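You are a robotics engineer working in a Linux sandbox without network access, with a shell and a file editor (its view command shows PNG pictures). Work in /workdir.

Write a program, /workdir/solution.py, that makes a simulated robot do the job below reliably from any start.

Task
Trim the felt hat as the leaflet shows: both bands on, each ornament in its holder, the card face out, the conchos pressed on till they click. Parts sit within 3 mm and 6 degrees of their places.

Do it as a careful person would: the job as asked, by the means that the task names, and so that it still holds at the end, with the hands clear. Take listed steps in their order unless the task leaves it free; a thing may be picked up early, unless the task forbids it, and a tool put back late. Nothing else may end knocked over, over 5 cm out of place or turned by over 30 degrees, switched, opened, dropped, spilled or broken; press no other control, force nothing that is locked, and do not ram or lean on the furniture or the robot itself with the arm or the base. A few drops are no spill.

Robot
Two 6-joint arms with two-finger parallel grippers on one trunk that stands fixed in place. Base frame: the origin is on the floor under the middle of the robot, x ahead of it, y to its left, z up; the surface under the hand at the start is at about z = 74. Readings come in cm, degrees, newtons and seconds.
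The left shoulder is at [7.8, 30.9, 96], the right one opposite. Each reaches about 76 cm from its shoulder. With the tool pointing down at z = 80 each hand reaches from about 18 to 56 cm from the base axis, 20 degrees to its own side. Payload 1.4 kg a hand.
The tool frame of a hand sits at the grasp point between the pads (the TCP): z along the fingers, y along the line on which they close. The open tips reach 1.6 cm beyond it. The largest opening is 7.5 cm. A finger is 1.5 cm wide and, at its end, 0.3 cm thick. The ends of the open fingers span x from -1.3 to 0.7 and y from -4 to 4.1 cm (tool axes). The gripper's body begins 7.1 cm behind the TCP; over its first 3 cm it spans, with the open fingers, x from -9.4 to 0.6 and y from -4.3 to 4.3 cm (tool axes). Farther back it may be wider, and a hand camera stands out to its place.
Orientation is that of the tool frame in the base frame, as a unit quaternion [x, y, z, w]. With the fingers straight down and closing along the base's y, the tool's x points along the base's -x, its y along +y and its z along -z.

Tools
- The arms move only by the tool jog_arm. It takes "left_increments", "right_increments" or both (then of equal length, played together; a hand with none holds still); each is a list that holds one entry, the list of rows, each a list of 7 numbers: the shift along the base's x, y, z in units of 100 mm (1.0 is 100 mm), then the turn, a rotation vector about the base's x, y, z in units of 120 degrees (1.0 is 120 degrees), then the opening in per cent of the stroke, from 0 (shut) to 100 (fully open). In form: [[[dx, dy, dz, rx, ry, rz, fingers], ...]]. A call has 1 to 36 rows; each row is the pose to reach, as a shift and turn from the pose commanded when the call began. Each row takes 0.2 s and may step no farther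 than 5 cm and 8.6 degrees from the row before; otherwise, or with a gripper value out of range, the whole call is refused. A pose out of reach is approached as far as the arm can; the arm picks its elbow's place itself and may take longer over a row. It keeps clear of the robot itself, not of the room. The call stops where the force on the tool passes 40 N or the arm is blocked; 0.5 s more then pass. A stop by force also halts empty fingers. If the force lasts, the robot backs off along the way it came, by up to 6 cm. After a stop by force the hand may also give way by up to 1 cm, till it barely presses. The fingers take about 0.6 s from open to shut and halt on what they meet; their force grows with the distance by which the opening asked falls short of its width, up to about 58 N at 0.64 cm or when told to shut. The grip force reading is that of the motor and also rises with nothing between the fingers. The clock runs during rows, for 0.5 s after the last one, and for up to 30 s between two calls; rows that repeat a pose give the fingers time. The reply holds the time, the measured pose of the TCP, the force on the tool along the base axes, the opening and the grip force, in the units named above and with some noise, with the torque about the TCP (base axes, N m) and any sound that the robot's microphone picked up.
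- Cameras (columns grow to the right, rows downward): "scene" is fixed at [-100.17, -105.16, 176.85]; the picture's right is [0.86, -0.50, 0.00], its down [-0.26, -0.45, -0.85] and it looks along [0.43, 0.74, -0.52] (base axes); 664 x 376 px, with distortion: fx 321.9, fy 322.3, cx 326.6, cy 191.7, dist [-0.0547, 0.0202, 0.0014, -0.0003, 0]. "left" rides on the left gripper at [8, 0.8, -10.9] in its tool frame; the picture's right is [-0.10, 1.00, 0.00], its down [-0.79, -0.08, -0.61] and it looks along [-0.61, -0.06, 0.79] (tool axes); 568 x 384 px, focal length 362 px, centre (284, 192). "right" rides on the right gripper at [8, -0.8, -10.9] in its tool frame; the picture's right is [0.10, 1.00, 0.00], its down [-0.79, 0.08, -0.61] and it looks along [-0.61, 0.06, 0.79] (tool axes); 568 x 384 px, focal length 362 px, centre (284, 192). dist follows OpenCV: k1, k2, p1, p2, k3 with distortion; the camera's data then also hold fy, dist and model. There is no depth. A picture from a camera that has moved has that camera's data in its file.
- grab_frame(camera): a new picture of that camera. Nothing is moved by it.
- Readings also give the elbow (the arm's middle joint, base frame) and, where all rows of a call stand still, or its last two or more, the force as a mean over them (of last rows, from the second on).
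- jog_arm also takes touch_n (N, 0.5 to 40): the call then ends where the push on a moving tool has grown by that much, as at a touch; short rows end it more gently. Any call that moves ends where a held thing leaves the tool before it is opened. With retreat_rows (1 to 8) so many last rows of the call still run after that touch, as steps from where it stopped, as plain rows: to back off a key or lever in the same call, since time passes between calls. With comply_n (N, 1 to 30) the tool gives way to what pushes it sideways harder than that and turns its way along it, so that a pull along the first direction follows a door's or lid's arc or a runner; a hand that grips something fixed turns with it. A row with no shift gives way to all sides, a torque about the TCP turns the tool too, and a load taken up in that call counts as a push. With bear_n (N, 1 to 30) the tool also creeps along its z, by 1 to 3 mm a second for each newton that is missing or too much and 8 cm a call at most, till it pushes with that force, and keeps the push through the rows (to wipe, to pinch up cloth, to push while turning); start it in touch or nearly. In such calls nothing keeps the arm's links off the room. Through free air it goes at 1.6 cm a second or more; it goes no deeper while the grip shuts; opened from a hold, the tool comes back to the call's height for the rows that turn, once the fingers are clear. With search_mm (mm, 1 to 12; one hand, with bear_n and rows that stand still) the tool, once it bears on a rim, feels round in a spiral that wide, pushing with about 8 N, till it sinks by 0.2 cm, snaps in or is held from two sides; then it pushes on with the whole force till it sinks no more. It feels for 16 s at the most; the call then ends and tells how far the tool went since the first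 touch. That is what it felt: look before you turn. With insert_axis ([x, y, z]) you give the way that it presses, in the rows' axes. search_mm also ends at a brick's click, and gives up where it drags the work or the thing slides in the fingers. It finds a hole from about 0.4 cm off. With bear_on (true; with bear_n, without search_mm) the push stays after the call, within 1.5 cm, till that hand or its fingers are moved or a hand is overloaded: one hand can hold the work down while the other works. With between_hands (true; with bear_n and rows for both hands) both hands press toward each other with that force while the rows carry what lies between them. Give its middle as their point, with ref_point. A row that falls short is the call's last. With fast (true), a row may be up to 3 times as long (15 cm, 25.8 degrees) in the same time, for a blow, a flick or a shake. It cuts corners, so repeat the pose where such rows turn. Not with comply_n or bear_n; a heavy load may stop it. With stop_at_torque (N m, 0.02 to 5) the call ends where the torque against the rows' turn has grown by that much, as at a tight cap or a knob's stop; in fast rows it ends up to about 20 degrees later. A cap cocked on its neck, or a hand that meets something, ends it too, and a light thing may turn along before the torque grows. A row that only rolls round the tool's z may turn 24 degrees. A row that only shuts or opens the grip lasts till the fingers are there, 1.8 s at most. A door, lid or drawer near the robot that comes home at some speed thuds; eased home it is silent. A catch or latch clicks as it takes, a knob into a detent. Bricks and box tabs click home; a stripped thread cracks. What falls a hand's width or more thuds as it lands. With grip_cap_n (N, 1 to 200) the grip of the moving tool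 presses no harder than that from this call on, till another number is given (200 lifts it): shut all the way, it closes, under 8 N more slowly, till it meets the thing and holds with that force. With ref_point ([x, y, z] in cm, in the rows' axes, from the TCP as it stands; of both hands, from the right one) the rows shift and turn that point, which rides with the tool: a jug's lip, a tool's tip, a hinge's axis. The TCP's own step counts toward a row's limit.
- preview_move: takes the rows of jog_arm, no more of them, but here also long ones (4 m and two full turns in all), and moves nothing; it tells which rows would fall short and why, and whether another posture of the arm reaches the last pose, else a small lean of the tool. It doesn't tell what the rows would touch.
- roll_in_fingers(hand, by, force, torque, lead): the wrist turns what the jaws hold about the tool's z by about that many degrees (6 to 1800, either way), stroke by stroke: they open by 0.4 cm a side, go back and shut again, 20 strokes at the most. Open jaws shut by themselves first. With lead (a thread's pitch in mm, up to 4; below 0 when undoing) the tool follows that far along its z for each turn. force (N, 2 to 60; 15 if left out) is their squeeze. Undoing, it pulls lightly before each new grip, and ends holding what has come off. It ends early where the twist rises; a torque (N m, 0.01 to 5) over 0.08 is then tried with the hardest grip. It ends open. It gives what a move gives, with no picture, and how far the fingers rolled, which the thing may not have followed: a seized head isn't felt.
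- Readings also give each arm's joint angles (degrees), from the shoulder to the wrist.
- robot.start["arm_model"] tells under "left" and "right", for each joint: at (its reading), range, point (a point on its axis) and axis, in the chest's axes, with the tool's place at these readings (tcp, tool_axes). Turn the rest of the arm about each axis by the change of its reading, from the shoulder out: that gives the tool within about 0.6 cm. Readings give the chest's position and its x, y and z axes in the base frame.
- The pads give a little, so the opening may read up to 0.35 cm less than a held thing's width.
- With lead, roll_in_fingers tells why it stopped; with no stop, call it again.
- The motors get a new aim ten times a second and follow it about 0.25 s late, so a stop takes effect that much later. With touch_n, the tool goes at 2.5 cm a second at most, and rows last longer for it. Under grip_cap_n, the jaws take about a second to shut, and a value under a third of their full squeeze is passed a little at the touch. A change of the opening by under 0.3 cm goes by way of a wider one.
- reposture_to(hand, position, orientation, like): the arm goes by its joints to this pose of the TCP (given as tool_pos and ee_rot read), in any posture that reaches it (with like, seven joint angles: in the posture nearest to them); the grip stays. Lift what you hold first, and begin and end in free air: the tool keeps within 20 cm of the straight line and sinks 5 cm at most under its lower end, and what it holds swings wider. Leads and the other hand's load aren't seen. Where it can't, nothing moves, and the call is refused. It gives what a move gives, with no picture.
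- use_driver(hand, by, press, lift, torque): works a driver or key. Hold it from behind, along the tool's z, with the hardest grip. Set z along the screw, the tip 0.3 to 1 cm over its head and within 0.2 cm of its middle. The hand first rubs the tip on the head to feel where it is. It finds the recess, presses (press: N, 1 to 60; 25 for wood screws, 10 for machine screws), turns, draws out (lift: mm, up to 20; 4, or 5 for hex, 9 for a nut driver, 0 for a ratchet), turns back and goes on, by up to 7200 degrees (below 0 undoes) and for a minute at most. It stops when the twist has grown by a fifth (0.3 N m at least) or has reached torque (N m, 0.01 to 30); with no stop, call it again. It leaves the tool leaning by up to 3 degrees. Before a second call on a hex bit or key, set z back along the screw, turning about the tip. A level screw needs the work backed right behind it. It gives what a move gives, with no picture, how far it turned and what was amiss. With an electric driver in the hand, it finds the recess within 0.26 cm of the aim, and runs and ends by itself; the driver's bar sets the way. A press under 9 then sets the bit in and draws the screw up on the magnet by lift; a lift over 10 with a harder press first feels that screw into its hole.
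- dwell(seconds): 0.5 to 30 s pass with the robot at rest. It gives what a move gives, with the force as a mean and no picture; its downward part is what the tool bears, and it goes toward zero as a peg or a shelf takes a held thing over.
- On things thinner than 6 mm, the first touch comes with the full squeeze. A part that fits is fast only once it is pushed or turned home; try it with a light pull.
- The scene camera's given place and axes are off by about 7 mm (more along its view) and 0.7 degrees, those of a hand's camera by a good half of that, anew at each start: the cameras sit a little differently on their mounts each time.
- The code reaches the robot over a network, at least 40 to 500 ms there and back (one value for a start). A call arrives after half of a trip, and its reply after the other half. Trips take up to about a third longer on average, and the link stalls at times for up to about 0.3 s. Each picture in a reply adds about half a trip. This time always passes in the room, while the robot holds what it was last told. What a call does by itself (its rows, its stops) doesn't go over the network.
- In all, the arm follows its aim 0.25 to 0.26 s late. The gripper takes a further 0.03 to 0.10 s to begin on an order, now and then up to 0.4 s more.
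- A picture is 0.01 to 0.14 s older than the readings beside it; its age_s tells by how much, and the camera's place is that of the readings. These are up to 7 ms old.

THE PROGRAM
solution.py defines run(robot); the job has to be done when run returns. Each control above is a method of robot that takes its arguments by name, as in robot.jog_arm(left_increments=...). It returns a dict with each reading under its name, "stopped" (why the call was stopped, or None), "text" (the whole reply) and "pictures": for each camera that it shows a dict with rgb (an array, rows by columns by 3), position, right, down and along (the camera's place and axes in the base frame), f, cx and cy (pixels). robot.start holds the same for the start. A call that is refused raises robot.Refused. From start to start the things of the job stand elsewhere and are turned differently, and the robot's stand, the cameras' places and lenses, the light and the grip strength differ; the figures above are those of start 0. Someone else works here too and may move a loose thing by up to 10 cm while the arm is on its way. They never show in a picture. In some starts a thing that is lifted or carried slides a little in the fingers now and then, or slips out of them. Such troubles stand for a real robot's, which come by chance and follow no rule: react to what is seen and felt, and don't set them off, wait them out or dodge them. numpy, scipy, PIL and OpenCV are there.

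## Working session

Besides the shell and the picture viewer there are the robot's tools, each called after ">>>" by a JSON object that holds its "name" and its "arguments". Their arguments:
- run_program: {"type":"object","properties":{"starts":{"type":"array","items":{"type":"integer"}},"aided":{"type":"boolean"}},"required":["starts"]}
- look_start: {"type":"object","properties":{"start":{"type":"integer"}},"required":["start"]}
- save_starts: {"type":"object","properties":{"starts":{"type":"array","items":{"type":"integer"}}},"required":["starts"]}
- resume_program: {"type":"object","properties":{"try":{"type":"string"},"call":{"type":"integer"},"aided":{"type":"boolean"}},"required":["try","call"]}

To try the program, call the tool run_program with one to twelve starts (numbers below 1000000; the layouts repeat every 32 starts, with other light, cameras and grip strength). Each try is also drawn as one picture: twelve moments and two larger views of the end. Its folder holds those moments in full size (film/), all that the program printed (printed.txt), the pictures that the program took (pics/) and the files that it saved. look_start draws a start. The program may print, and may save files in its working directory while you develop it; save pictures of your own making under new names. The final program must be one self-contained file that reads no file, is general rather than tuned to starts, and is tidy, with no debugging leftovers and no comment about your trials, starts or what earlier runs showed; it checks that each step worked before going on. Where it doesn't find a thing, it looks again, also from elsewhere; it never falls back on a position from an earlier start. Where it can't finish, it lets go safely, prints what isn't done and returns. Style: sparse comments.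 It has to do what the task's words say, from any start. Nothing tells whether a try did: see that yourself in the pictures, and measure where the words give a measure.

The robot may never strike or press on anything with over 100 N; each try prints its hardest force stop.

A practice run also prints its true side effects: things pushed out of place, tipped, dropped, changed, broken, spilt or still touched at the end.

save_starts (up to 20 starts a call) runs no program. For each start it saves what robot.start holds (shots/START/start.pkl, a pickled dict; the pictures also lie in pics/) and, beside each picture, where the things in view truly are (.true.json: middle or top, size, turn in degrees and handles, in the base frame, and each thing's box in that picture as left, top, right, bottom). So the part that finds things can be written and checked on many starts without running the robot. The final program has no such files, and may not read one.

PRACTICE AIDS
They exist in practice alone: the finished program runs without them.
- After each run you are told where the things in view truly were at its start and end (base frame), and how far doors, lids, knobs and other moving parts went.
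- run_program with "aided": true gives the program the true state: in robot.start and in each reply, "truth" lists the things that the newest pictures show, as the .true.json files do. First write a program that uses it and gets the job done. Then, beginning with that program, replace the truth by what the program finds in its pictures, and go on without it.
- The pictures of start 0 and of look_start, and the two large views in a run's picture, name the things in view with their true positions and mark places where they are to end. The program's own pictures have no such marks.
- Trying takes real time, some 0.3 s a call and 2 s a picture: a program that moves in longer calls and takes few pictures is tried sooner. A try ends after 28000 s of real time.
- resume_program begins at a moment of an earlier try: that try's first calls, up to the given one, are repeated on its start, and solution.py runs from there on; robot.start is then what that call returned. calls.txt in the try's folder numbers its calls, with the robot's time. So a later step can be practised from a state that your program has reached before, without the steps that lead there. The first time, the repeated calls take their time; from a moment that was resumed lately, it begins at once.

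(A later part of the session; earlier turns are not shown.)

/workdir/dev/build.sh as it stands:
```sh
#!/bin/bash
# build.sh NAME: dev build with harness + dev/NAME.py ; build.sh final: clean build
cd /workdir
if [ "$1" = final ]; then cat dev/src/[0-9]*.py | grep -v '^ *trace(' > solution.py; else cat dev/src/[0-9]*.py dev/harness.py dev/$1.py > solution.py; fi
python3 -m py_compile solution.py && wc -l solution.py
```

```bash
cd /workdir; cat dev/src/60_concho.py; cat dev/harness.py dev/h1.py dev/full.py
```

```text
    # ------------------------------------------------------------ the conchos

    def concho_rests(self, eye, ray):
        """The poses in which a concho could rest with its stone on this ray: flat, or leaning on a board's rim."""
        def stone(z):
            return eye + ray * (TABLE + z - eye[2]) / ray[2]

        boards = [self.scene[board] for board in ('feather board', 'pick board')]
        rests = [shift(*stone(1.0)[:2], TABLE)]
        for board in boards:
            local = carry(inv(board), stone(1.35))[:2]
            outside = np.abs(local) - (12.5, 15)
            if outside.max() < 0.6:
                rests = [shift(*stone(1.86)[:2], TABLE + 0.86)]
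            if -0.3 < outside.max() < 2.2:
                away = heading(board) + np.degrees(np.arctan2(*(np.sign(local) * (outside == outside.max()))[::-1]))
                rests.append(flat(*stone(1.4), away) @ turn('y', 25) @ shift(z=-1))
        return rests

    def concho_sightings(self, picture):
        """The poses in which a picture may show a concho that is not known yet."""
        scene = self.scene
        scene.advance(picture.hand, picture.q)
        camera = scene.camera(picture.hand)
        for u, radius in picture.turquoise_spots():
            ray = carry(camera, np.r_[(u - picture.centre) / picture.focal, 1]) - camera[:3, 3]
            depth = (TABLE + 1.3 - camera[2, 3]) / min(ray[2], -0.1)
            point = camera[:3, 3] + depth * ray
            if 0.3 < radius * depth / picture.focal < 0.75 and scene.clear_line(camera[:3, 3], point + UP):
                yield from (pose for pose in self.concho_rests(camera[:3, 3], ray)
                            if all(np.linalg.norm((scene[name] - pose)[:2, 3]) > 2.2 for name in CONCHOS if name in scene))

    def spot_conchos(self, picture):
        scene = self.scene
        for pose in self.concho_sightings(picture):
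            for name in [name for name in CONCHOS if name not in scene][:1]:
                trial = scene.copy()
                trial.put(name, pose, (0.25, 0.25, 0.1, 1, 4, 0.01) if tilt_of(pose) > 5 else (0.25, 0.25, 0.03, 0.2, 0.2, 0.01))
                found = trial.track(name, picture)[0]
                trace('spot', pose[:3, 3], tilt_of(pose), found)
                if found >= KINDS[name].enough:
                    scene.adopt(trial)

    def find_conchos(self, views):
        for hand, *view in views:
            if all(name in self.scene for name in CONCHOS):
                break
            self.spot_conchos(self.glance(self.use(hand), *view))

    def inspect_concho(self, name, again=True):
        """Look at a concho from close by and from two sides, and settle how it rests. It may have been shifted."""
        scene, pictures, trials = self.scene, [], []
        point = carry(scene[name], UP)
        arm = self.use('left' if point[1] > 0 else 'right')
        for side in (35, -35):
            if arm.view(point, arm.bearing(point) + side * np.array([1, 0.5, 1.7, 0, 2.3, 3]), 32, 19, [name]) is not None:
                pictures.append(arm.picture)
        scene.forget(name)
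        for picture in pictures:
            for pose in self.concho_sightings(picture):
                if np.linalg.norm(pose[:2, 3] - point[:2]) < 14:
                    trial = scene.copy()
                    trial.put(name, pose, (0.25, 0.25, 0.12, 1.5, 5, 0.01) if tilt_of(pose) > 5 else (0.25, 0.25, 0.03, 0.2, 0.2, 0.01))
                    trials.append((sum(trial.track(name, other)[0] for other in [picture] + [p for p in pictures if p is not picture]), trial))
        found, trial = max(trials, key=lambda trial: trial[0], default=(0, None))
        trace('inspect', name, [(count, round(tilt_of(trial[name]))) for count, trial in trials], trial and trial[name][:3, 3], tc(point))
        if found < KINDS[name].enough:
            raise Failed('a concho is not where it was')
        scene.adopt(trial)
        if again and np.linalg.norm(scene[name][:2, 3] - point[:2]) > 3:
            self.inspect_concho(name, False)

    def rim_grasp(self, arm, name, place, pitch, opening):
        """The best grasp with this pitch round a concho at a place: (cost, grasp) or None."""
        grasps = [tip_grasp((0, 0, 0.2), yaw, pitch) for yaw in range(0, 360, 15)]
        options = [(abs(pitch) / 25, [place @ shift(z=z) @ grasp for z in (0, 4.2)], opening, grasp) for grasp in grasps]
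        return self.rank(arm, options, [name], 0.55)

    def plan_carry(self, arm, name, start, end, steepest=20):
        """The cheapest way (cost, grasp at the start) to carry a concho between two places, or None."""
        plans = []
        for pitch in (0, 10, -10, 20, -20, 30, -30, 38):
            if abs(pitch) > steepest or (plans and abs(pitch) / 12.5 > min(plan[0] for plan in plans)):
                break
            taking = self.rim_grasp(arm, name, start, pitch, 3.9)
            leaving = taking and self.rim_grasp(arm, name, end, pitch, 3.3)
            if leaving:
                plans.append((taking[0] + leaving[0], taking[1]))
        return min(plans, key=lambda plan: plan[0], default=None)

    def relay_places(self, name):
        """Flat free places, those that suit both arms first."""
        P = np.array([(x, y, z) for x in range(26, 56, 2) for y in range(-20, 28, 2) for z in (TABLE, TABLE + 0.86)])
        rings = np.r_[oval(1.8, 1.8, -0.1, 8)[0], oval(3, 3, 1.6, 12)[0], oval(2.6, 2.6, 0.6, 12)[0]]
        d = self.scene.distance(P[:, None] + rings, [name])
        P = P[(d[:, :8] < 0).all(1) & (d[:, 8:] > 0.5).all(1)]
        far = np.max([np.linalg.norm((P - BASE[hand])[:, :2], axis=1) for hand in HANDS], 0)
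        cost = np.maximum(far, 44) - 1.5 * np.minimum(self.scene.distance(P + 8 * UP, [name], 7), 7)
        return [shift(*p) for p in P[np.argsort(cost)][:60:3]]

    def lift_concho(self, arm, name, grasp):
        off = self.take(arm, name, grasp, 2.2 * UP, 4.2, 2.3)
        self.scene.put(name, screw(off * (1, 0, 1, 0, 1, 0)) @ inv(grasp), (0.1, 0.1, 0.1, 1.5, 1.5, 0.01), arm.hand)
        arm.withdraw(3 * UP)
        arm.look()
        self.refit(arm)

    def held_plan(self, arm, name, place):
        """The best turn in which a held concho can be brought to a place: (cost, yaw) or None."""
        options = [(0, [place @ flat(0, 0, z, yaw) @ inv(self.scene.value[name]) for z in (0, 3.2)], 3.3, yaw) for yaw in range(0, 360, 10)]
        return self.rank(arm, options, [name], 0.55)

    def plan_fetch(self, name, start, dearest):
        """A way (cost, grasp, hand) to take up a concho from this place and set it down near the hat, or None."""
        for hand in sorted(HANDS, key=lambda hand: np.linalg.norm(start[:3, 3] - BASE[hand])):
            arm = self.arms[hand]
            if (lift := self.plan_carry(arm, name, start, start, 40)) and lift[0] < 2 * dearest:
                plans = [plan for place in self.relay_places(name)[:12:3] if (plan := self.plan_carry(arm, name, start, place, 40))]
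                if plans:
                    return *min(plans, key=lambda plan: plan[0]), hand

    def push_ways(self, name):
        """Straight ways over the free table, each with how far it ends from a place where a concho can be grasped."""
        start, ways = self.scene[name][:3, 3] * (1, 1, 0) + TABLE * UP, []
        for length, angle in itertools.product((3.5, 5.5, 8, 11, 14), np.radians(range(0, 360, 15))):
            way = length * np.array([np.cos(angle), np.sin(angle), 0])
            if self.scene.distance(np.linspace(start + 2 * unit(way), start + way, 10)[:, None] + oval(1.5, 1.5, 0.7, 10)[0], [name]).min() > 0.3:
                ways.append(way)
        ends = (start + way for way in ways)
        near = (end for end in ends if end[0] > 20.5 and min(np.linalg.norm((end - base)[:2]) for base in BASE.values()) < 61)
        good = list(itertools.islice((end for end in near if self.plan_fetch(name, shift(*end), 4)), 8))
        return [(min(np.linalg.norm(start + way - end) for end in good), way) for way in ways if good]

    def push_concho(self, name):
        """Push a concho that no hand can grasp along the table, with the flat of the shut fingers. They may rise as they go."""
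        scene, plans = self.scene, []

        def stroke(way, side, pitch, leans, count):
            """Tool poses from just behind the concho to the way's end, with the concho's place as their origin."""
            for part in np.linspace(0, 1, count):
                lean = np.interp(part, (0, 1), leans)
                R = turn('z', np.degrees(np.arctan2(way[1], way[0]))) @ turn('y', lean) @ aim((0, 0, 0), side, pitch)
                behind = 1.45 + 0.5 * np.tan(np.radians(max(lean, 0))) + 0.7 * (1 - part)
                yield shift(*part * way - behind * unit(way) + 0.25 * UP) @ R @ shift(-0.05, 0, -1.42)

        def there(T, height=0):
            return shift(*scene[name][:2, 3], TABLE + height) @ T

        ways = [(left, way) for left, way in self.push_ways(name) if left < 5]
        for hand, arm in self.arms.items():
            options = []
            for (left, way), side, pitch, lean in itertools.product(ways, (90, -90), (0, 15, -15), (-25, 0, 15, 26, 35, 42, 48, 54, 59)):
                if slack(arm.joints_for(there(next(stroke(way, side, pitch, (lean, lean), 1))))) > 2:
                    for leans in ((lean, lean), (lean, 0.75 * lean), (lean, 0.45 * lean)):
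                        poses = list(stroke(way, side, pitch, leans, 3))
                        cost = left + np.linalg.norm(way) / 8 + abs(lean) / 40 + abs(pitch) / 15
                        options.append((cost, [there(poses[0], 2), *map(there, poses)], 0, (way, side, pitch, leans)))
            if plan := self.rank(arm, options, [name], 0.6):
                plans.append((*plan, hand))
        if not plans:
            raise Hopeless('a concho is out of reach')
        cost, plan, hand = min(plans, key=lambda plan: plan[0])
        trace('plan drag', name, hand, [cost], plan[0], plan[3][0], plan[1:])
        arm, poses = self.use(hand), list(stroke(*plan, 8))
        arm.travel(there(poses[0], 2), 0)
        for height in (2, 1.2, 0):
            arm.settle(there(poses[0], height), TIPS, 0.15, 3)
            seen = arm.look()
            trace('over', name, seen, scene[name][:3, 3], carry(arm.tool, 1.42 * UP), tc(scene[name][:3, 3]))
            if seen[name][1] > 15 and not seen[name][0] and height == 2:
                raise Moved(name)
        path = [arm.joints_for(there(T)) for T in poses]
        arm.follow(list(itertools.takewhile(lambda q: slack(q) > 0, path)), 0.2)
        scene.put(name, shift(*scene[name][:2, 3] + plan[0][:2], TABLE))
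        arm.withdraw(3 * UP - 0.5 * unit(plan[0]))
        self.inspect_concho(name)

    def take_concho(self, name, stud):
        """Take up a concho: with the right hand if that can carry it straight to its stud."""
        scene = self.scene
        if name not in scene:
            self.find_conchos(SWEEP)
        if name not in scene:
            raise Failed('a concho is not to be found')
        self.inspect_concho(name)
        for _ in range(5):
            direct = tilt_of(scene[name]) < 5 and self.plan_carry(self.arms['right'], name, scene[name], stud)
            plan = (*direct, 'right') if direct and direct[0] < 4 else self.plan_fetch(name, scene[name], 8)
            if plan:
                trace('fetch', name, plan[0], plan[2], tilt_of(plan[1] @ DOWN))
                return self.lift_concho(self.use(plan[2]), name, plan[1])
            self.push_concho(name)
        raise Failed('a concho is out of reach')

    def relay(self, arm, name, stud):
        """Set the held concho down where the right hand can take it to its stud."""
        scene, plans = self.scene, []
        for place in self.relay_places(name):
            first = self.held_plan(arm, name, place)
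            second = first and self.plan_carry(self.arms['right'], name, place, stud)
            if second:
                plans.append((first[0] + second[0], place, first[1]))
            if len(plans) > 3 or (plans and plans[-1][0] < 1):
                break
        if not plans:
            raise Failed('there is no place to set a concho down')
        cost, place, yaw = min(plans, key=lambda plan: plan[0])
        trace('relay', name, cost, arm.hand, place[:3, 3])
        arm.travel(place @ flat(0, 0, 2.5, yaw) @ inv(scene.value[name]))
        arm.look()
        self.refit(arm)
        arm.slide(place @ flat(0, 0, -0.1, yaw) @ inv(scene.value[name]), pace=0.3, free=False)
        arm.set_fingers(3.4)
        scene.put(name, shift(*scene[name][:2, 3], place[2, 3]), (0.3, 0.3, 0.03, 0.2, 0.2, 0.01))
        arm.withdraw(4 * UP)
        if not arm.look()[name][0]:
            self.inspect_concho(name)

    def press_concho(self, arm, name, stud):
        scene = self.scene
        plan = self.held_plan(arm, name, scene['hat'] @ stud)
        if not plan:
            raise Failed('the stud is out of reach')

        def goal(z, aside=(0, 0)):
            return scene['hat'] @ stud @ flat(*aside, z, plan[1]) @ inv(scene.value[name]), scene.value[name][:3, 3]

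        def astray(aside):
            x, y, z = (inv(scene['hat'] @ stud) @ scene[name])[:3, 3]
            return z > 0.3 and np.hypot(x - aside[0], y - aside[1]) > 0.16

        arm.travel(goal(3.2)[0])
        self.recheck(arm)
        self.refit(arm)
        arm.settle(*goal(1.8), 0.15, 3)
        self.recheck(arm)
        self.refit(arm)
        arm.heard = ''
        for aside in [(0, 0)] * 4 + [(0.15, 0), (-0.15, 0), (0, 0.15), (0, -0.15)]:
            arm.settle(*goal(1, aside), 0.1, 3)
            self.recheck(arm)
            self.refit(arm)
            arm.settle(*goal(0.8, aside), 0.06, 4)
            for z in np.arange(0.15, -3, -0.5):
                arm.nudge(*goal(z, aside), free=False)
                trace('press', z, carry(inv(scene['hat'] @ stud), scene[name][:3, 3]), arm.reply[arm.hand + '_wrist_force'], arm.heard, tc(scene[name][:3, 3], 'hat'))
                if arm.heard or astray(aside) or arm.reply[arm.hand + '_wrist_force'][2] > 20:
                    break
            if 'snap' in arm.heard or 'click' in arm.heard:
                break
            arm.nudge(*goal(1, aside), free=False)
        else:
            raise Failed('a concho does not click on')
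        arm.nudge(*goal(0), free=False)
        arm.set_fingers(3.3)
        scene.put(name, stud @ turn('z', plan[1]), (0.05, 0.05, 0.05, 0.5, 0.5, 0.01), 'hat')
        arm.withdraw(4 * UP)
        arm.look()
        trace('check', name, arm.seen, tc(scene[name][:3, 3], 'hat'))

    def fit_concho(self, name):
        """A concho that is held steeply, or that would not click, is first set down and taken anew."""
        scene, right = self.scene, self.arms['right']
        stud, stale = shift(*STUDS[CONCHOS.index(name)], 0.6), self.holder(name)
        if not stale:
            self.take_concho(name, scene['hat'] @ stud)
        if stale or not right.load or tilt_of(inv(scene.value[name]) @ DOWN) > 24 or not self.held_plan(right, name, scene['hat'] @ stud):
            self.relay(self.use(self.holder(name).hand), name, scene['hat'] @ stud)
            plan = self.plan_carry(self.use('right'), name, scene[name], scene['hat'] @ stud)
            if not plan:
                raise Failed('a concho is out of reach')
            self.lift_concho(right, name, plan[1])
        self.press_concho(right, name, stud)

# ======== dev harness (not part of the final program)
import pickle, traceback, zlib, base64, time
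np.set_printoptions(precision=2,suppress=True,linewidth=200)
TRUE={'hat':'western felt hat','leather band':'leather hat band','bead band':'turquoise bead hat band','feather board':'feather board','pick board':'hat pick board','leaflet':'hat trimming leaflet',
 'pheasant':'barred pheasant feather','teal':'teal feather','red':'red feather','flower':'dried button flower','star':'star hat pick','heart':'heart hat pick','daisy':'daisy hat pick','card':'small playing card'}
class Spy:
    def __init__(s,robot):
        s.r=robot; s.start=dict(robot.start); s.Refused=robot.Refused; s.log=[]; s.truth={}; s.n=0; s.scene=None; s.note(robot.start); s.t=0
    def note(s,r):
        for t in r.get('truth',[]): s.truth[t['name'] if 'concho' not in t['name'] else s.ckey(t)]=t
    def ckey(s,t):
        near=[k for k,u in s.truth.items() if isinstance(k,tuple) and np.linalg.norm(np.subtract(u['centre'],t['centre']))<1.5]
        if near: return near[0]
        return ('concho',len(s.truth)+s.n*100)
    def __getattr__(s,name):
        def call(**kw):
            r=getattr(s.r,name)(**kw); s.n+=1; s.note(r); s.t=r.get('time',s.t)
            s.log.append(dict(n=s.n,name=name,kw=kw,r={k:v for k,v in r.items() if k!='pictures'}))
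            if name!='preview_move' and (r.get('stopped') or 'sound' in r.get('text','') or 'short' in r.get('text','')): say('CALL',[l[:150] for l in r['text'].splitlines() if not l.startswith(('left_','right_','chest','time','truth'))])
            return r
        return call
SPY=[None]; SHOTS=[]; MARKS={}
TF=open('trace.txt','w')
def say(*a): print('[%d %ds]'%(SPY[0].n,SPY[0].t),*a,flush=True,file=TF)
_look=Arm.look
def look(self):
    out=_look(self); p=self.picture
    SHOTS.append(dict(n=SPY[0].n,hand=self.hand,q=p.q,opening=p.opening,scene=self.scene.copy().__dict__,counts=out,truth=SPY[0].log[-1]['r'].get('truth')))
    SHOTS[-1]['t']=SPY[0].t
    SHOTS[-1]['scene']['cov']=SHOTS[-1]['scene']['cov'].astype(np.float32)
    return out
Arm.look=look
def cnt(r,*names): return ' '.join('%s %d/%d'%(k[:7],*v) for k,v in (r or {}).items() if v[1] and (not names or k in names))
def tru(n):
    t=SPY[0].truth.get(TRUE.get(n,n)); return t and (t['centre'],t['yaw'],t['tilt'],t['foot_top_z'])
def truepose(n):
    t=SPY[0].truth[TRUE[n]]; T=flat(*t['centre'][:2],{'leather band':t['centre'][2]-1.4,'bead band':t['centre'][2]}.get(n,74),t['yaw'])
    return T@shift(y=0.45) if n=='leather band' else T
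def dev_main(robot,body):
    SPY[0]=Spy(robot)
    if not robot.start.get('pictures',{}).get('left') or not robot.start['pictures'].get('right'):
        SPY[0].start['pictures']={c:SPY[0].grab_frame(camera=c)['pictures'][c] for c in ('scene','left','right')}
    try: body(SPY[0])
    except Exception: print(traceback.format_exc()[-500:]); say(traceback.format_exc())
    finally: pickle.dump(dict(log=SPY[0].log,shots=SHOTS,marks=MARKS,truth0=robot.start.get('truth')),open('log.pkl','wb'))

def setup(robot):
    sc=Scene(); A={h:Arm(robot,sc,h) for h in HANDS}
    for h in HANDS: sc.track('fingers',A[h].picture)
    for n in ('feather board','pick board','hat','leather band','bead band'): sc.put(n,truepose(n),(.05,.05,.02,.03,.03,.4))
    for n in ('leather band','bead band'):
        if np.hypot(*(sc[n]-sc['hat'])[:2,3])<3: sc.put(n,SEATS[n][1]@turn('z',heading(sc[n])-heading(sc['hat'])),(.1,.1,.03,.1,.1,1),'hat')
    for n,(b,x) in RACKS.items(): sc.put(n,shift(x,11.78,.8),(.06,.06,.02,2.5,2.5,4),b)
    for h,b in (('left','feather board'),('right','pick board')):
        c=carry(sc[b],(0,-4,0))
        for dx,dy,z,yaw in ((-1,0,99,0),(0,4,96,-55),(0,-4,96,55)):
            A[h].travel(aim((c[0]+dx,c[1]+dy,z),yaw),7.5); r=A[h].look(); sc.track('fingers',A[h].picture)
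    if TRUE['leaflet'] in SPY[0].truth: sc.put('leaflet',truepose('leaflet'),(.1,.1,.02,.03,.03,.6))
    return sc,A
def where(n,ref='leather band'):
    t=SPY[0].truth[TRUE[n]]; return carry(inv(truepose(ref)),t['centre']),t['yaw']-SPY[0].truth[TRUE[ref]]['yaw'],t['tilt'],t['foot_top_z'][0]

def fmt(x,name=None):
    if isinstance(x,dict): return cnt(x,name,'leather band','hat','feather board','pick board')
    if isinstance(x,(float,np.floating)): return '%.2f'%x
    if isinstance(x,(tuple,list)): return '('+' '.join(fmt(y) for y in x)+')'
    return str(x)
def trace(tag,*a):
    name=a[0] if a and isinstance(a[0],str) else None
    try: extra=where(name) if name in RACKS and TRUE[name] in SPY[0].truth else (tru(name),) if name in TRUE and tru(name) else ()
    except Exception: extra=()
    say(tag,*[fmt(x,name) for x in a],*(['|'] if extra else []),*map(fmt,extra))
    if tag=='FAILED': print(SPY[0].n,int(SPY[0].t),tag,*a,flush=True)
def tc(point,ref=None):
    C=[t for k,t in SPY[0].truth.items() if isinstance(k,tuple)]
    if not C: return None
    t=min(C,key=lambda t:np.linalg.norm(np.array(t['centre'])-point)); c=np.array(t['centre'])
    return (carry(inv(truepose(ref)),c) if ref and TRUE[ref] in SPY[0].truth else c),t['tilt']
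def setup_job(robot):
    job=Job(robot); job.scene,job.arms=setup(robot); return job
def body(r):
    job=Job(r); sc=job.scene
    if not (job.attempt('survey',job.survey) and job.attempt('hat',job.turn_hat)): return
    print('hat',int(SPY[0].t),tru('hat'))
    job.find_conchos(SWEEP)
    for name in CONCHOS:
        if name not in sc: print('missing',name); continue
        if sc[name][0,3]>58 or sc[name][0,3]<24:
            p=sc[name][:2,3]; print(name,p,job.attempt(name,job.fit_concho,name),int(SPY[0].t))
    job.back_off()
def run(robot): dev_main(robot,body)
def body(r):
    job=Job(r)
    try: job.trim()
    finally: print('not done',[(n,str(job.troubles.get(n))) for n in ('leather band','bead band',*ORDER) if n not in job.done],int(SPY[0].t))
def run(robot): dev_main(robot,body)
```

```bash
cd /workdir; dev/build.sh h1; cat dev/src/55_ornament.py
```

```text
2179 solution.py

    # ------------------------------------------------------------ the card, the picks, the feathers and the flower

    def ornament_grasps(self, name):
        """Grasps as (cost, tool pose, way out): on the faces, or from any side round the flower's ball."""
        kind = KINDS[name]
        if name == 'flower':
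            poses = [(abs(pitch) / 40 + abs(roll) / 15, aim((0, 0, 10), yaw, pitch) @ turn('x', roll) @ shift(z=-0.5))
                     for yaw in range(0, 181, 30) for pitch in (-10, 0, 8, 16) for roll in (0, 12, -12, 24, -24)]
            return [(cost, grasp, -2.3 * grasp[:3, 2]) for cost, grasp in poses]
        best, downs = 28 * (name == 'card'), (1.5, 3.5, 5.5) if name in FEATHERS else (0.8,)
        return [(abs(pitch - best) / 40 + k / 3, aim((0, 0, kind.length - down), yaw, pitch), (down + 1.8) * UP)
                for k, down in enumerate(downs) for yaw in (0, 180) for pitch in range(-20, 41, 5)]

    def plan_ornament(self, arm, name):
        """A grasp with which the camera sees both the foot and its holder.

        A round stem may be spun in its rack by the closing fingers; it may also go in twisted, and be turned afterwards.
        """
        scene, seat, options = self.scene, self.seat(name), []
        spins, twists = ((0, 25, -25), (0, 20, -20, 40, -40, 60, -60)) if name in TUBES else ((0,), (0,))
        for (cost, grasp, out), spin in itertools.product(self.ornament_grasps(name), spins):
            eye, rack = grasp @ MOUNT[arm.hand], scene[name] @ turn('z', spin)
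            slant = np.degrees(np.arccos(unit(eye[:3, 3])[2]))
            cost += (max(0, 19 - slant) / 4 + max(0, slant - 30) / 8 + abs(spin) / 12) * (name in TUBES)
            taking = [rack @ grasp, rack @ shift(z=3.6) @ grasp, arm.eased(rack @ shift(*out) @ grasp)]
            leaving = [seat @ grasp, arm.eased(seat @ shift(*out) @ grasp)]
            if arm.picture.project(inv(eye)[:3, 3])[1] < 22 or min(slack(arm.joints_for(T)) for T in taking + leaving) < 2:
                continue
            for twist in twists:
                there = seat @ turn('z', twist)
                mouth = carry(seat, (0, 0, 2.6 if name in TUBES else 1.6))
                if scene.clear_line(carry(there, eye[:3, 3] + 2.5 * UP), mouth, list(SEATS), 0.3):
                    poses = [*taking, *(there @ shift(z=z) @ grasp for z in (0, 2.5, 5.2)), *leaving]
                    options.append((cost + abs(twist) / 30, poses, 2 * KINDS[name].depth + 0.7, (grasp, out, twist, spin)))
        return self.rank(arm, options, [name])

    def sight_ornament(self, arm, name, bearer, pose, spread):
        """Whether an ornament stands at this place, as seen from the front or else from the sides."""
        scene, kind = self.scene, KINDS[name]
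        for side in (0, 30, -30):
            scene.put(name, pose, spread, bearer, 2 * UP)
            yaws = heading(scene[bearer]) + 90 + side + np.array([0, 20, -20, 40, -40])
            seen = arm.view(carry(scene[name], 0.6 * kind.length * UP), yaws, 54, 23, [name])
            trace('sight', name, seen, self.misfit(name))
            if seen and seen[name][0]:
                return True
            if seen and seen[bearer][1] > 15 and not seen[bearer][0] and bearer not in self.vouched:
                raise Moved(bearer)
        return False

    def lift_ornament(self, arm, name):
        scene, (board, x) = self.scene, RACKS[name]
        stuck = scene.bearer[name] == 'leather band' and name == 'card'
        if not (stuck and self.sight_ornament(arm, name, 'leather band', SEATS[name][1] @ shift(z=0.7), (0.7, 0.1, 0.5, 3, 20, 3))):
            taken = scene.bearer[name] != board
            if not self.sight_ornament(arm, name, board, shift(x, 11.78, 0.8), (0.1, 0.1, 0.02, 2.5, 2.5, 4)) and taken:
                scene.forget(name)
                raise Hopeless(f'the {name} has fallen')
        plan = self.plan_ornament(arm, name)
        if not plan:
            raise Hopeless(f'the {arm.hand} hand cannot bring the {name} to its holder')
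        (grasp, self.out, self.twist, spin), width = plan[1], 2 * KINDS[name].depth
        trace('plan', name, plan[0], heading(grasp), tilt_of(grasp @ DOWN), grasp[2, 3], self.twist, spin)
        off = self.take(arm, name, turn('z', spin) @ grasp, carry(turn('z', spin), self.out), width + 2.2 + abs(spin) / 30, width)
        aside = scene[scene.bearer[name]][:3, :3] @ (-0.25 * scene.value[name][0, 3], -4.5, 0)
        spread = (0.1, 0.1, 0.1, 2, 2, 2.5) if width > 1 else (0.12, 0.04, 0.1, 0.7, 2, 0.6)
        slip = screw(off * ((1, 0, 1, 0, 1, 1) if width > 1 else (1, 0, 1, 0, 1, 0)))
        held = slip @ inv(grasp), spread, arm.hand, grasp[:3, 3]
        scene.put(name, *held)
        arm.withdraw(4.2 * scene[name][:3, 2])
        arm.withdraw(aside, 0.6)
        arm.look()
        if name == 'card':
            scene.track(name, arm.picture)
        else:
            self.tip = Tip(scene, name, arm.picture, *held)
            trace('tip', name, self.tip.pixel, self.tip.score(arm.picture).ravel()[self.tip.belief.argmax()])

    def fit_ornament(self, name):
        scene, arm = self.scene, self.use(SIDES[RACKS[name][0]])
        if not arm.load:
            self.lift_ornament(arm, name)
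        (self.pocket if name == 'card' else self.thread)(arm, name)
        trace('release', name, self.misfit(name))
        arm.set_fingers(arm.grip + 0.9)
        scene.put(name, SEATS[name][1], LYING, 'leather band')
        arm.withdraw(scene[name][:3, :3] @ (self.out + 1.2 * unit(self.out)))
        if not self.sight_ornament(arm, name, 'leather band', SEATS[name][1], (0.12, 0.12, 0.15, 3, 3, 4)) or tilt_of(scene[name]) > 11:
            raise Failed(f'the {name} is not seated')

    def sight_line(self, arm):
        """The way from the held thing's foot to the camera, for each cm of height, in the thing's frame."""
        eye = (inv(self.scene.value[arm.load]) @ MOUNT[arm.hand])[:3, 3]
        return eye / eye[2]

    def thread(self, arm, name):
        """Lead a stem along the line of sight into its tube. If it lands on the rim, learn the rim's height and try again."""
        scene, mouth, fault = self.scene, 2.55, 0

        def tip():
            return carry(inv(self.seat(name)) @ scene[name], fault * self.sight_line(arm)) - mouth * UP

        def astray():
            return np.linalg.norm(tip()[:2]) > 0.45

        def goal(z, peck=(0, 0), twist=self.twist):
            held, lean = scene.value[name] @ shift(*fault * self.sight_line(arm)), self.sight_line(arm) * (1, 1, 0)
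            aside = peck[0] * unit(lean) + peck[1] * np.cross(unit(lean), UP) + lean * min(z, 1) * (z > -0.3)
            return self.seat(name) @ turn('z', twist) @ shift(*aside + (0, 0, mouth + z)) @ inv(held), held[:3, 3]

        def sink(depth, peck=(0, 0)):
            """Push down in steps for as long as the stem follows."""
            stalls = 0
            while (before := tip()[2]) > depth and stalls < 2 and not (before > -0.5 and astray()):
                arm.nudge(*goal(max(min(before, 0) - 0.6 - 0.3 * stalls, 0.05 - mouth), peck), free=False)
                stalls += tip()[2] > before - 0.15
            return tip()[2] <= depth

        outward = scene['leather band'][:3, :3] @ unit(SEATS[name][1][:3, 3] * (1, 1, 0))
        for k, peck in enumerate(((0, 0), (0, 0), (0.15, 0), (-0.1, 0), (0, 0), (0, 0.13), (0, -0.13), (0.28, 0), (-0.25, 0))):
            if k % 4 == 0:
                for move, z, distance in ((arm.slide if k else arm.travel, 2.6, 1.6), (arm.slide, 1.4, 1.2)):
                    move(shift(*distance * outward) @ goal(z)[0])
                    self.recheck(arm)
                    self.tip.update(arm.picture)
                    trace('tip', name, self.tip.pixel, self.tip.score(arm.picture).ravel()[self.tip.belief.argmax()])
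                arm.slide(goal(1.0)[0])
            arm.settle(*goal(0.55, peck), 0.12, 3)
            self.recheck(arm)
            arm.settle(*goal(0.35, peck), 0.07, 3)
            arm.nudge(*goal(-0.2, peck), free=False)
            entered = sink(-0.85, np.multiply(peck, 0.5))
            trace('peck', name, peck, fault, tip())
            if entered:
                self.recheck(arm)
                trace('in', name, tip())
                if not astray() and (sink(0.4 - mouth) or tip()[2] < 0.75 - mouth):
                    break
            elif abs(tip()[2]) < 0.6:
                fault = np.clip(fault - 0.6 * tip()[2], -0.45, 0.45)
            arm.withdraw(max(0.7 - tip()[2], 0.5) * UP)
        else:
            raise Failed(f'the {name} does not go into its holder')
        if self.twist:
            for twist in np.linspace(self.twist, 0, abs(self.twist) // 10 + 1)[1:]:
                arm.follow([arm.joints_for(goal(0.25 - mouth, twist=twist)[0])], free=False)
            self.recheck(arm)
            arm.nudge(*goal(0.15 - mouth, twist=0), free=False)

    def pocket(self, arm, name):
        """Dip one corner of the card into the pocket, slide it to the end wall, and right the card as it sinks."""
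        scene, mouth, back_wall = self.scene, 1.54, 0.65
        side = np.sign(self.sight_line(arm)[0])

        def corners():
            """The near and the far corner, from the place where the end wall meets the mouth."""
            P = carry(inv(self.seat(name)) @ scene[name], [(-1.9 * side, 0, 0), (1.9 * side, 0, 0)])
            return P * (side, 1, 1) + (1.99, 0, -mouth)

        def goal(x, y, z, tilt=12):
            corner = scene.value[name] @ shift(-1.9 * side)
            return self.seat(name) @ shift(side * (x - 1.99), y, mouth + z) @ turn('y', -side * tilt) @ inv(corner), corner[:3, 3]

        def correct(axis, by):
            """A touch tells what the picture cannot: how far off the card is along the line of sight."""
            way = self.sight_line(arm) + (1.9 * side / 12, 0, 0)
            scene.value[name] = scene.value[name] @ shift(*way * np.clip(by / abs(way[axis]), -0.45, 0.45))

        arm.travel(goal(1.2, -0.5, 2.4)[0])
        self.recheck(arm)
        if name in self.troubles:
            self.refit(arm)
        arm.settle(*goal(0.8, -0.5, 1.1), 0.15, 3)
        self.recheck(arm)
        for back in (0.1, 0.15, 0, 0.28, 0.1, -0.1, 0.2):
            arm.settle(*goal(0.8, -0.35, 0.4), 0.12, 3)
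            self.recheck(arm)
            arm.settle(*goal(0.7, back, 0.25), 0.07, 3)
            for z in (-0.3, -0.65, -0.9):
                if corners()[0, 2] > -0.42:
                    arm.nudge(*goal(0.6, back, z), free=False)
            trace('dip', name, corners())
            if corners()[0, 2] < -0.3:
                for x in (0.05, -0.35):
                    arm.nudge(*goal(x, 0, -0.45, 9), free=False)
                    self.recheck(arm)
                    trace('slid', name, corners())
                    if corners()[0, 0] > x + 0.25:
                        break
                correct(0, -0.7 * corners()[0, 0])
                for z, tilt in ((-0.8, 7), (-1.05, 4), (-1.35, 0)):
                    if corners()[1, 2] > -0.55:
                        arm.nudge(*goal(0, 0, z, tilt), free=False)
                        trace('sink', name, corners())
                if corners()[1, 2] < -0.5:
                    break
            else:
                correct(2, 0.8 * (back_wall * (corners()[0, 2] > 0.15) - corners()[0, 2]))
            arm.nudge(*goal(0.4, 0, 0.45), free=False)
        else:
            raise Failed('the card does not go into its pocket')
        self.recheck(arm)
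        for _ in range(3):
            if corners()[:, 2].max() > 0.35 - mouth:
                arm.nudge(*goal(0.09, 0, 0.05 - mouth, 0), free=False)
        if corners()[:, 2].max() > 0.7 - mouth:
            raise Failed('the card sticks in its pocket')
        for _ in range(3):
            # The seated card is a handle by which to turn the band square on the hat.
            askew = heading(scene.value['leather band'])
            if abs(askew) > 1.5:
                T, point = goal(0.09, 0, 0.2 - mouth, 0)
                arm.nudge(scene['hat'] @ turn('z', -askew - 0.5 * np.sign(askew)) @ inv(scene['hat']) @ T, point, False)
                for band in ('leather band', 'bead band'):
                    scene.doubt(band, (0.03, 0.03, 0, 0, 0, 0.5 * abs(askew)))
                self.recheck(arm)
                trace('square', askew, heading(scene.value['leather band']), tru('leather band'), tru('hat'))
```

>>> {"name": "run_program", "arguments": {"starts": [89,73,42,33], "aided": true}}

```text
start 89: the program ran to its end; ended at 379 s after 199 calls; force stops 0; side effects: none; picture: runs/031_start89/film.png
truly, at the start (base frame, cm): western felt hat middle [47.6, -13.1, 79.6], turned -90.0 degrees; leather hat band middle [37.8, 20.3, 76.2], turned -91.0 degrees; turquoise bead hat band middle [38.3, -45.2, 76.0], turned -94.0 degrees; barred pheasant feather middle [53.2, 23.3, 82.6], turned -91.0 degrees; teal feather middle [53.3, 11.7, 82.0], turned -91.0 degrees; dried button flower middle [53.2, 17.5, 80.3], turned -91.0 degrees; star hat pick middle [54.1, -54.9, 78.7], turned -94.0 degrees; heart hat pick middle [54.9, -43.3, 78.5], turned -94.0 degrees; daisy hat pick middle [54.5, -49.1, 78.6], turned -94.0 degrees;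 small playing card middle [55.1, -37.7, 77.8], turned -94.0 degrees; hat pick board middle [42.8, -45.5, 75.5], turned -94.0 degrees; feather board middle [41.5, 20.6, 75.9], turned -91.0 degrees
truly, at the end (base frame, cm): western felt hat middle [47.6, -13.1, 79.6], turned -90.0 degrees; leather hat band middle [37.8, 20.3, 76.2], turned -91.0 degrees; turquoise bead hat band middle [38.3, -45.2, 76.0], turned -94.0 degrees; barred pheasant feather middle [53.2, 23.3, 82.6], turned -91.0 degrees; teal feather middle [53.3, 11.7, 82.0], turned -91.0 degrees; heart hat pick middle [54.9, -43.3, 78.5], turned -94.0 degrees; daisy hat pick middle [54.5, -49.1, 78.6], turned -94.0 degrees; small playing card middle [55.1, -37.7, 77.8], turned -94.0 degrees; silver concho middle [43.1, -26.0, 75.1], turned -17.0 degrees; silver concho middle [27.9, -14.6, 74.5], turned -166.0 degrees; silver concho middle [29.0, -6.6, 74.5], turned -119.0 degrees; hat pick board middle [42.8, -45.5, 75.5], turned -94.0 degrees; hat trimming leaflet middle [77.3, -17.0, 87.3], turned -93.0 degrees; feather board middle [41.5, 20.6, 75.9], turned -91.0 degrees
hat 145 ([47.6, -13.1, 79.6], -90.0, 0, [74.0, 85.2])
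concho 1 [71.22 13.4 ] True 376

start 73: the program ran to its end; ended at 368 s after 742 calls; force stops 0; side effects: none; picture: runs/031_start73/film.png
truly, at the start (base frame, cm): western felt hat middle [39.3, -9.6, 79.6], turned -88.0 degrees; leather hat band middle [27.0, 24.2, 76.2], turned -83.0 degrees; turquoise bead hat band middle [27.9, -40.7, 76.0], turned -90.0 degrees; barred pheasant feather middle [44.2, 24.0, 82.6], turned -91.0 degrees; teal feather middle [44.3, 12.4, 82.0], turned -91.0 degrees; red feather middle [44.3, 29.8, 81.4], turned -91.0 degrees; dried button flower middle [44.2, 18.2, 80.3], turned -91.0 degrees; star hat pick middle [44.4, -49.1, 78.7], turned -89.0 degrees; heart hat pick middle [44.3, -37.5, 78.5], turned -89.0 degrees; daisy hat pick middle [44.3, -43.3, 78.6], turned -89.0 degrees; small playing card middle [44.0, -31.9, 77.8], turned -90.0 degrees; silver concho middle [44.7, 41.7, 74.5], turned -13.0 degrees; hat pick board middle [32.4, -40.7, 75.5], turned -90.0 degrees; feather board middle [32.5, 21.3, 75.9], turned -91.0 degrees
truly, at the end (base frame, cm): western felt hat middle [39.3, -9.6, 79.6], turned -88.0 degrees; leather hat band middle [27.0, 24.2, 76.2], turned -83.0 degrees; turquoise bead hat band middle [27.9, -40.7, 76.0], turned -90.0 degrees; barred pheasant feather middle [44.2, 24.0, 82.6], turned -91.0 degrees; teal feather middle [44.3, 12.4, 82.0], turned -91.0 degrees; red feather middle [44.3, 29.8, 81.4], turned -91.0 degrees; dried button flower middle [44.2, 18.2, 80.3], turned -91.0 degrees; star hat pick middle [44.4, -49.1, 78.7], turned -89.0 degrees; heart hat pick middle [44.3, -37.5, 78.5], turned -89.0 degrees; daisy hat pick middle [44.3, -43.3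, 78.6], turned -89.0 degrees; small playing card middle [44.0, -31.9, 77.8], turned -90.0 degrees; silver concho middle [44.7, 41.7, 74.5], turned -13.0 degrees; silver concho middle [17.6, -8.2, 74.5], turned -31.0 degrees; hat pick board middle [32.4, -40.7, 75.5], turned -90.0 degrees; feather board middle [32.5, 21.3, 75.9], turned -91.0 degrees
hat 148 ([39.3, -9.6, 79.6], -88.0, 0, [74.0, 85.2])
742 234 FAILED concho 3 a concho is out of reach
concho 3 [16.76 -8.2 ] False 234

start 42: the program ran to its end; ended at 298 s after 117 calls; force stops 0; side effects: none; picture: runs/031_start42/film.png
truly, at the start (base frame, cm): western felt hat middle [37.5, -9.0, 79.6], turned -90.0 degrees; leather hat band middle [26.7, 21.7, 76.2], turned -92.0 degrees; turquoise bead hat band middle [28.5, -42.1, 76.0], turned -81.0 degrees; barred pheasant feather middle [42.1, 24.4, 82.6], turned -92.0 degrees; teal feather middle [42.0, 12.8, 82.0], turned -92.0 degrees; red feather middle [42.3, 30.2, 81.4], turned -92.0 degrees; dried button flower middle [42.0, 18.6, 80.3], turned -92.0 degrees; star hat pick middle [46.1, -47.9, 78.7], turned -81.0 degrees; heart hat pick middle [44.2, -36.5, 78.5], turned -81.0 degrees; daisy hat pick middle [45.2, -42.2, 78.6], turned -81.0 degrees; small playing card middle [43.1, -31.0, 77.8], turned -81.0 degrees; silver concho middle [30.4, 42.7, 74.5], turned 129.0 degrees; silver concho middle [50.9, 22.1, 74.5], turned 83.0 degrees; hat pick board middle [32.9, -41.4, 75.5], turned -81.0 degrees; feather board middle [30.4, 22.0, 75.9], turned -92.0 degrees
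truly, at the end (base frame, cm): western felt hat middle [37.5, -9.1, 79.6], turned -90.0 degrees; leather hat band middle [26.7, 21.7, 76.2], turned -92.0 degrees; turquoise bead hat band middle [28.5, -42.1, 76.0], turned -81.0 degrees; barred pheasant feather middle [42.1, 24.4, 82.6], turned -92.0 degrees; teal feather middle [42.0, 12.8, 82.0], turned -92.0 degrees; red feather middle [42.3, 30.2, 81.4], turned -92.0 degrees; dried button flower middle [42.0, 18.6, 80.3], turned -92.0 degrees; star hat pick middle [46.1, -47.9, 78.7], turned -81.0 degrees; heart hat pick middle [44.2, -36.5, 78.5], turned -81.0 degrees; daisy hat pick middle [45.2, -42.2, 78.6], turned -81.0 degrees; small playing card middle [43.1, -31.0, 77.8], turned -81.0 degrees; silver concho middle [41.9, -22.0, 75.1], turned 100.0 degrees; silver concho middle [50.9, 22.1, 74.5], turned 83.0 degrees; hat pick board middle [32.9, -41.4, 75.5], turned -81.0 degrees; hat trimming leaflet middle [66.8, -8.9, 87.3], turned -93.0 degrees; feather board middle [30.4, 22.0, 75.9], turned -92.0 degrees
hat 149 ([37.5, -9.0, 79.6], -90.0, 0, [74.0, 85.2])
concho 3 [19.85 -1.97] True 294

start 33: the program ran to its end; ended at 219 s after 50 calls; force stops 0; side effects: none; picture: runs/031_start33/film.png
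truly, at the start (base frame, cm): western felt hat middle [48.3, -8.0, 79.6], turned -88.0 degrees; leather hat band middle [39.1, 24.5, 76.2], turned -95.0 degrees; turquoise bead hat band middle [35.9, -41.9, 76.0], turned -85.0 degrees; barred pheasant feather middle [54.7, 26.1, 82.6], turned -95.0 degrees; teal feather middle [53.8, 14.6, 82.0], turned -95.0 degrees; dried button flower middle [54.2, 20.4, 80.3], turned -95.0 degrees; star hat pick middle [53.0, -48.9, 78.7], turned -85.0 degrees; heart hat pick middle [52.0, -37.3, 78.5], turned -85.0 degrees; daisy hat pick middle [52.5, -43.1, 78.6], turned -85.0 degrees; small playing card middle [51.2, -31.7, 77.8], turned -85.0 degrees; silver concho middle [75.4, 17.1, 74.5], turned -26.0 degrees; silver concho middle [58.6, 21.1, 74.9], turned 80.0 degrees; silver concho middle [70.9, 23.3, 74.5], turned -146.0 degrees; feather board middle [42.8, 24.5, 75.9], turned -95.0 degrees; hat pick board middle [40.3, -41.5, 75.5], turned -85.0 degrees
truly, at the end (base frame, cm): western felt hat middle [48.3, -8.0, 79.6], turned -88.0 degrees; leather hat band middle [39.1, 24.5, 76.2], turned -95.0 degrees; turquoise bead hat band middle [35.9, -41.9, 76.0], turned -85.0 degrees; barred pheasant feather middle [54.7, 26.1, 82.6], turned -95.0 degrees; teal feather middle [53.8, 14.6, 82.0], turned -95.0 degrees; red feather middle [55.2, 31.9, 81.4], turned -95.0 degrees; dried button flower middle [54.2, 20.4, 80.3], turned -95.0 degrees; star hat pick middle [53.0, -48.9, 78.7], turned -85.0 degrees; heart hat pick middle [52.0, -37.3, 78.5], turned -85.0 degrees; daisy hat pick middle [52.5, -43.1, 78.6], turned -85.0 degrees; small playing card middle [51.2, -31.7, 77.8], turned -85.0 degrees; hat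 pick board middle [40.3, -41.5, 75.5], turned -85.0 degrees; feather board middle [42.8, 24.5, 75.9], turned -95.0 degrees
hat 151 ([48.3, -8.0, 79.6], -88.0, 0, [74.0, 85.2])
 1791, in find_conchos
    self.spot_conchos(self.glance(self.use(hand), *view))
                      ~~~~~~~~~~~^^^^^^^^^^^^^^^^^^^^^^^
  File "solution.py", line 1308, in glance
    arm.travel(aim((x, y, z), yaw, pitch), STROKE)
    ~~~~~~~~~~^^^^^^^^^^^^^^^^^^^^^^^^^^^^^^^^^^^^
  File "solution.py", line 1135, in travel
    corners = self.route(goal, self.opening)
  File "solution.py", line 1102, in route
    raise Failed('a place is out of reach')
<run_path>.Failed: a place is out of reach
```

```bash
cd /workdir; for s in 89 73 42 33; do echo == $s; grep -v "^\[.*\] \(found\|leaflet\|studs\)" runs/031_start$s/trace.txt | cut -c1-220 | head -70; done
```

```text
== 89
[26 113s] DONE survey
[28 145s] DONE hat | ((47.60 -13.10 79.60) -90.00 0 (74.00 85.20))
[33 155s] spot [70.97 13.51 74.  ] 0.00 20
[50 210s] spot [ 27.84 -15.11  74.  ] 0.00 29
[50 210s] spot [29.12 -7.08 74.  ] 0.00 30
[55 225s] inspect concho 1 ((44 0) (20 0)) [71.55 13.27 74.  ] ([70.3 14.9 74.5] 0)
[108 231s] plan drag concho 1 left (2.40) [-8.  0.  0.] 42 (-90 0 (42 18.90))
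[112 258s] over concho 1 concho  30/40 [71.46 13.29 74.01] [74.   13.32 75.63] ([70.3 14.9 74.5] 0)
[113 258s] over concho 1 concho  27/40 [71.42 13.28 74.01] [73.99 13.36 75.58] ([70.3 14.9 74.5] 0)
[117 261s] over concho 1 concho  22/40 [71.38 13.28 74.01] [74.21 13.25 74.56] ([70.3 14.9 74.5] 0)
[124 283s] inspect concho 1 ((55 0) (57 0)) [64.6 13.3 74. ] ([63.5 14.8 74.5] 0)
[137 286s] fetch concho 1 7.94 left 38.00
[140 292s] take concho 1 concho  24/42
[143 295s] take concho 1 concho  22/42
[149 302s] grip concho 1 2.26 [ 0.1   0.    0.01 -0.08  0.45  0.07]
[151 304s] refit concho 1 (0.00 0) [0. 0. 0. 0. 0. 0.]
[156 306s] relay concho 1 0.07 left [26. -2. 74.]
[159 322s] refit concho 1 (0.00 15) [ 0.08  0.01 -0.14  0.08 -1.38 -0.06]
[169 341s] take concho 1 hat 12/14 concho  27/40
[171 343s] take concho 1 hat 0/10 concho  25/40
[179 351s] grip concho 1 2.30 [-0.02  0.01 -0.11  0.22 -0.11  0.08]
[181 353s] refit concho 1 (26.25 27) [ 0.12  0.01 -0.24 -0.01 -1.04 -0.  ]
[183 362s] look concho 1 pick bo 0/10 hat 33/43
[183 362s] refit concho 1 (40.00 31) [ 0.03  0.   -0.02  0.08  0.24  0.  ]
[186 364s] look concho 1 pick bo 0/11 hat 23/36
[186 364s] refit concho 1 (41.25 32) [ 0.01 -0.   -0.01  0.06  0.05  0.  ]
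[188 367s] look concho 1 pick bo 0/10 hat 24/31
[188 367s] refit concho 1 (41.25 33) [ 0.   -0.   -0.    0.07  0.01  0.  ]
[193 371s] press 0.15 [ 0.01 -0.09  0.34] (-2.70 0.40 3.00)  ([12.9 -4.5  1.2] 2)
[194 372s] press -0.35 [-0.01 -0.06  0.29] (4.90 0.00 5.30) snap ([12.9 -4.5  1.1] 1)
[198 376s] check concho 1 pick bo 15/16 hat 38/42 concho  37/39 ([12.9 -4.5  1.1] 0)
[198 376s] DONE concho 1
== 73
[25 115s] DONE survey
[27 148s] DONE hat | ((39.30 -9.60 79.60) -88.00 0 (74.00 85.20))
[30 155s] spot [44.71 41.24 74.  ] 0.00 34
[32 159s] spot [53.56 26.06 74.  ] 0.00 32
[42 192s] spot [16.7  -8.64 74.  ] 0.00 0
[46 207s] spot [16.76 -8.59 74.  ] 0.00 0
[49 216s] spot [16.72 -8.19 74.  ] 0.00 24
[52 220s] inspect concho 3 ((27 0)) [16.75 -8.16 74.  ] ([17.6 -8.2 74.5] 0)
[742 234s] FAILED concho 3 a concho is out of reach
== 42
[25 117s] DONE survey
[27 149s] DONE hat | ((37.50 -9.00 79.60) -90.00 0 (74.00 85.20))
[30 158s] spot [29.81 42.98 74.  ] 0.00 28
[32 162s] spot [50.83 22.62 74.  ] 0.00 35
[42 194s] spot [19.82 -1.9  74.  ] 0.00 16
[48 214s] inspect concho 3 ((51 0) (50 0)) [19.95 -1.34 74.  ] ([19.8 -1.8 74.5] 0)
[51 217s] fetch concho 3 3.45 right 20.00
[54 221s] take concho 3 hat 14/19 concho  27/33
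[57 224s] take concho 3 hat 0/15 concho  26/34
[66 235s] grip concho 3 2.28 [-0.29 -0.05  0.47  0.01 -0.43  0.3 ]
[68 237s] refit concho 3 (27.50 22) [ 0.01  0.08  0.02 -0.02 -0.67 -0.01]
[71 249s] look concho 3 pick bo 0/8 hat 30/45
[71 249s] refit concho 3 (31.25 26) [ 0.   -0.   -0.01 -0.   -0.6  -0.  ]
[74 252s] look concho 3 hat 27/40
[74 252s] refit concho 3 (30.00 24) [-0.   -0.   -0.01  0.01 -0.52  0.  ]
[76 253s] look concho 3 hat 26/40
[76 253s] refit concho 3 (31.25 24) [ 0.   -0.   -0.01  0.02 -0.37  0.01]
[80 258s] press 0.15 [-0.06 -0.11  0.14] (-4.00 -0.40 4.50)  ([12.9  4.1  1.4] 2)
[81 259s] press -0.35 [-0.03 -0.1   0.11] (-4.90 -0.50 4.90)  ([12.9  4.1  1.4] 2)
[82 260s] press -0.85 [-0.03 -0.08  0.1 ] (-6.60 -1.00 6.30)  ([12.9  4.1  1.4] 2)
[83 261s] press -1.35 [-0.11 -0.06  0.05] (-5.50 -1.00 8.10)  ([12.9  4.1  1.4] 2)
[84 262s] press -1.85 [-0.12 -0.03  0.01] (-5.80 -1.00 9.40)  ([12.9  4.1  1.4] 3)
[85 263s] press -2.35 [-0.13 -0.04 -0.01] (-5.00 -1.00 11.00)  ([12.9  4.1  1.4] 3)
[86 264s] press -2.85 [-0.11 -0.07 -0.03] (-3.10 -2.10 12.20)  ([12.9  4.1  1.4] 4)
[91 268s] look concho 3 hat 26/39
[91 268s] refit concho 3 (30.00 24) [-0.   -0.   -0.01  0.01 -0.33  0.  ]
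[93 271s] press 0.15 [-0.02 -0.09  0.16] (-3.50 -0.20 3.00)  ([13.   4.2  1.5] 3)
[94 271s] press -0.35 [-0.01 -0.09  0.14] (-3.80 -0.20 4.10)  ([12.9  4.2  1.4] 3)
[95 272s] press -0.85 [-0.02 -0.08  0.11] (-5.00 -1.60 6.00)  ([12.9  4.2  1.4] 3)
[96 273s] press -1.35 [-0.02 -0.03  0.09] (-4.00 -0.70 8.50)  ([12.9  4.2  1.4] 3)
[97 274s] press -1.85 [-0.08 -0.    0.03] (-5.10 -1.70 10.20)  ([12.9  4.2  1.4] 4)
[98 276s] press -2.35 [-0.09  0.01  0.  ] (-2.50 -1.80 10.70)  ([12.9  4.2  1.4] 4)
[99 277s] press -2.85 [-0.12  0.   -0.02] (-4.10 -2.00 12.20)  ([12.9  4.2  1.4] 5)
[104 281s] look concho 3 hat 26/39
[104 281s] refit concho 3 (31.25 25) [ 0.   -0.   -0.01  0.05 -0.25  0.02]
[109 287s] press 0.15 [0.   0.01 0.15] (-2.30 -1.50 6.40)  ([13.   4.3  1.4] 3)
[110 288s] press -0.35 [-0.01 -0.    0.13] (-4.50 0.60 5.40)  ([13.   4.3  1.4] 3)
[111 288s] press -0.85 [0.02 0.01 0.11] (-4.20 0.30 5.40)  ([12.9  4.3  1.4] 3)
[112 289s] press -1.35 [-0.08  0.14 -0.25] (-4.70 -1.50 6.10) snap ([12.9  4.4  1.1] 3)
[116 294s] check concho 3 pick bo 0/9 hat 34/47 concho  27/29 ([12.9  4.4  1.1] 0)
[116 294s] DONE concho 3
== 33
[26 118s] DONE survey
[28 151s] DONE hat | ((48.30 -8.00 79.60) -88.00 0 (74.00 85.20))
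[33 161s] spot [59.94 20.7  74.  ] 0.00 20
[33 161s] spot [71.8  22.98 74.  ] 0.00 28
[50 218s] Traceback (most recent call last):
  File "solution.py", line 2131, in dev_main
    try: body(SPY[0])
         ~~~~^^^^^^^^
  File "solution.py", line 2173, in body
    job.find_conchos(SWEEP)
    ~~~~~~~~~~~~~~~~^^^^^^^
  File "solution.py", line 1791, in find_conchos
    self.spot_conchos(self.glance(self.use(hand), *view))
                      ~~~~~~~~~~~^^^^^^^^^^^^^^^^^^^^^^^
  File "solution.py", line 1308, in glance
    arm.travel(aim((x, y, z), yaw, pitch), STROKE)
    ~~~~~~~~~~^^^^^^^^^^^^^^^^^^^^^^^^^^^^^^^^^^^^
  File "solution.py", line 1135, in travel
    corners = self.route(goal, self.opening)
  File "solution.py", line 1102, in route
    raise Failed('a place is out of reach')
<run_path>.Failed: a place is out of reach
```

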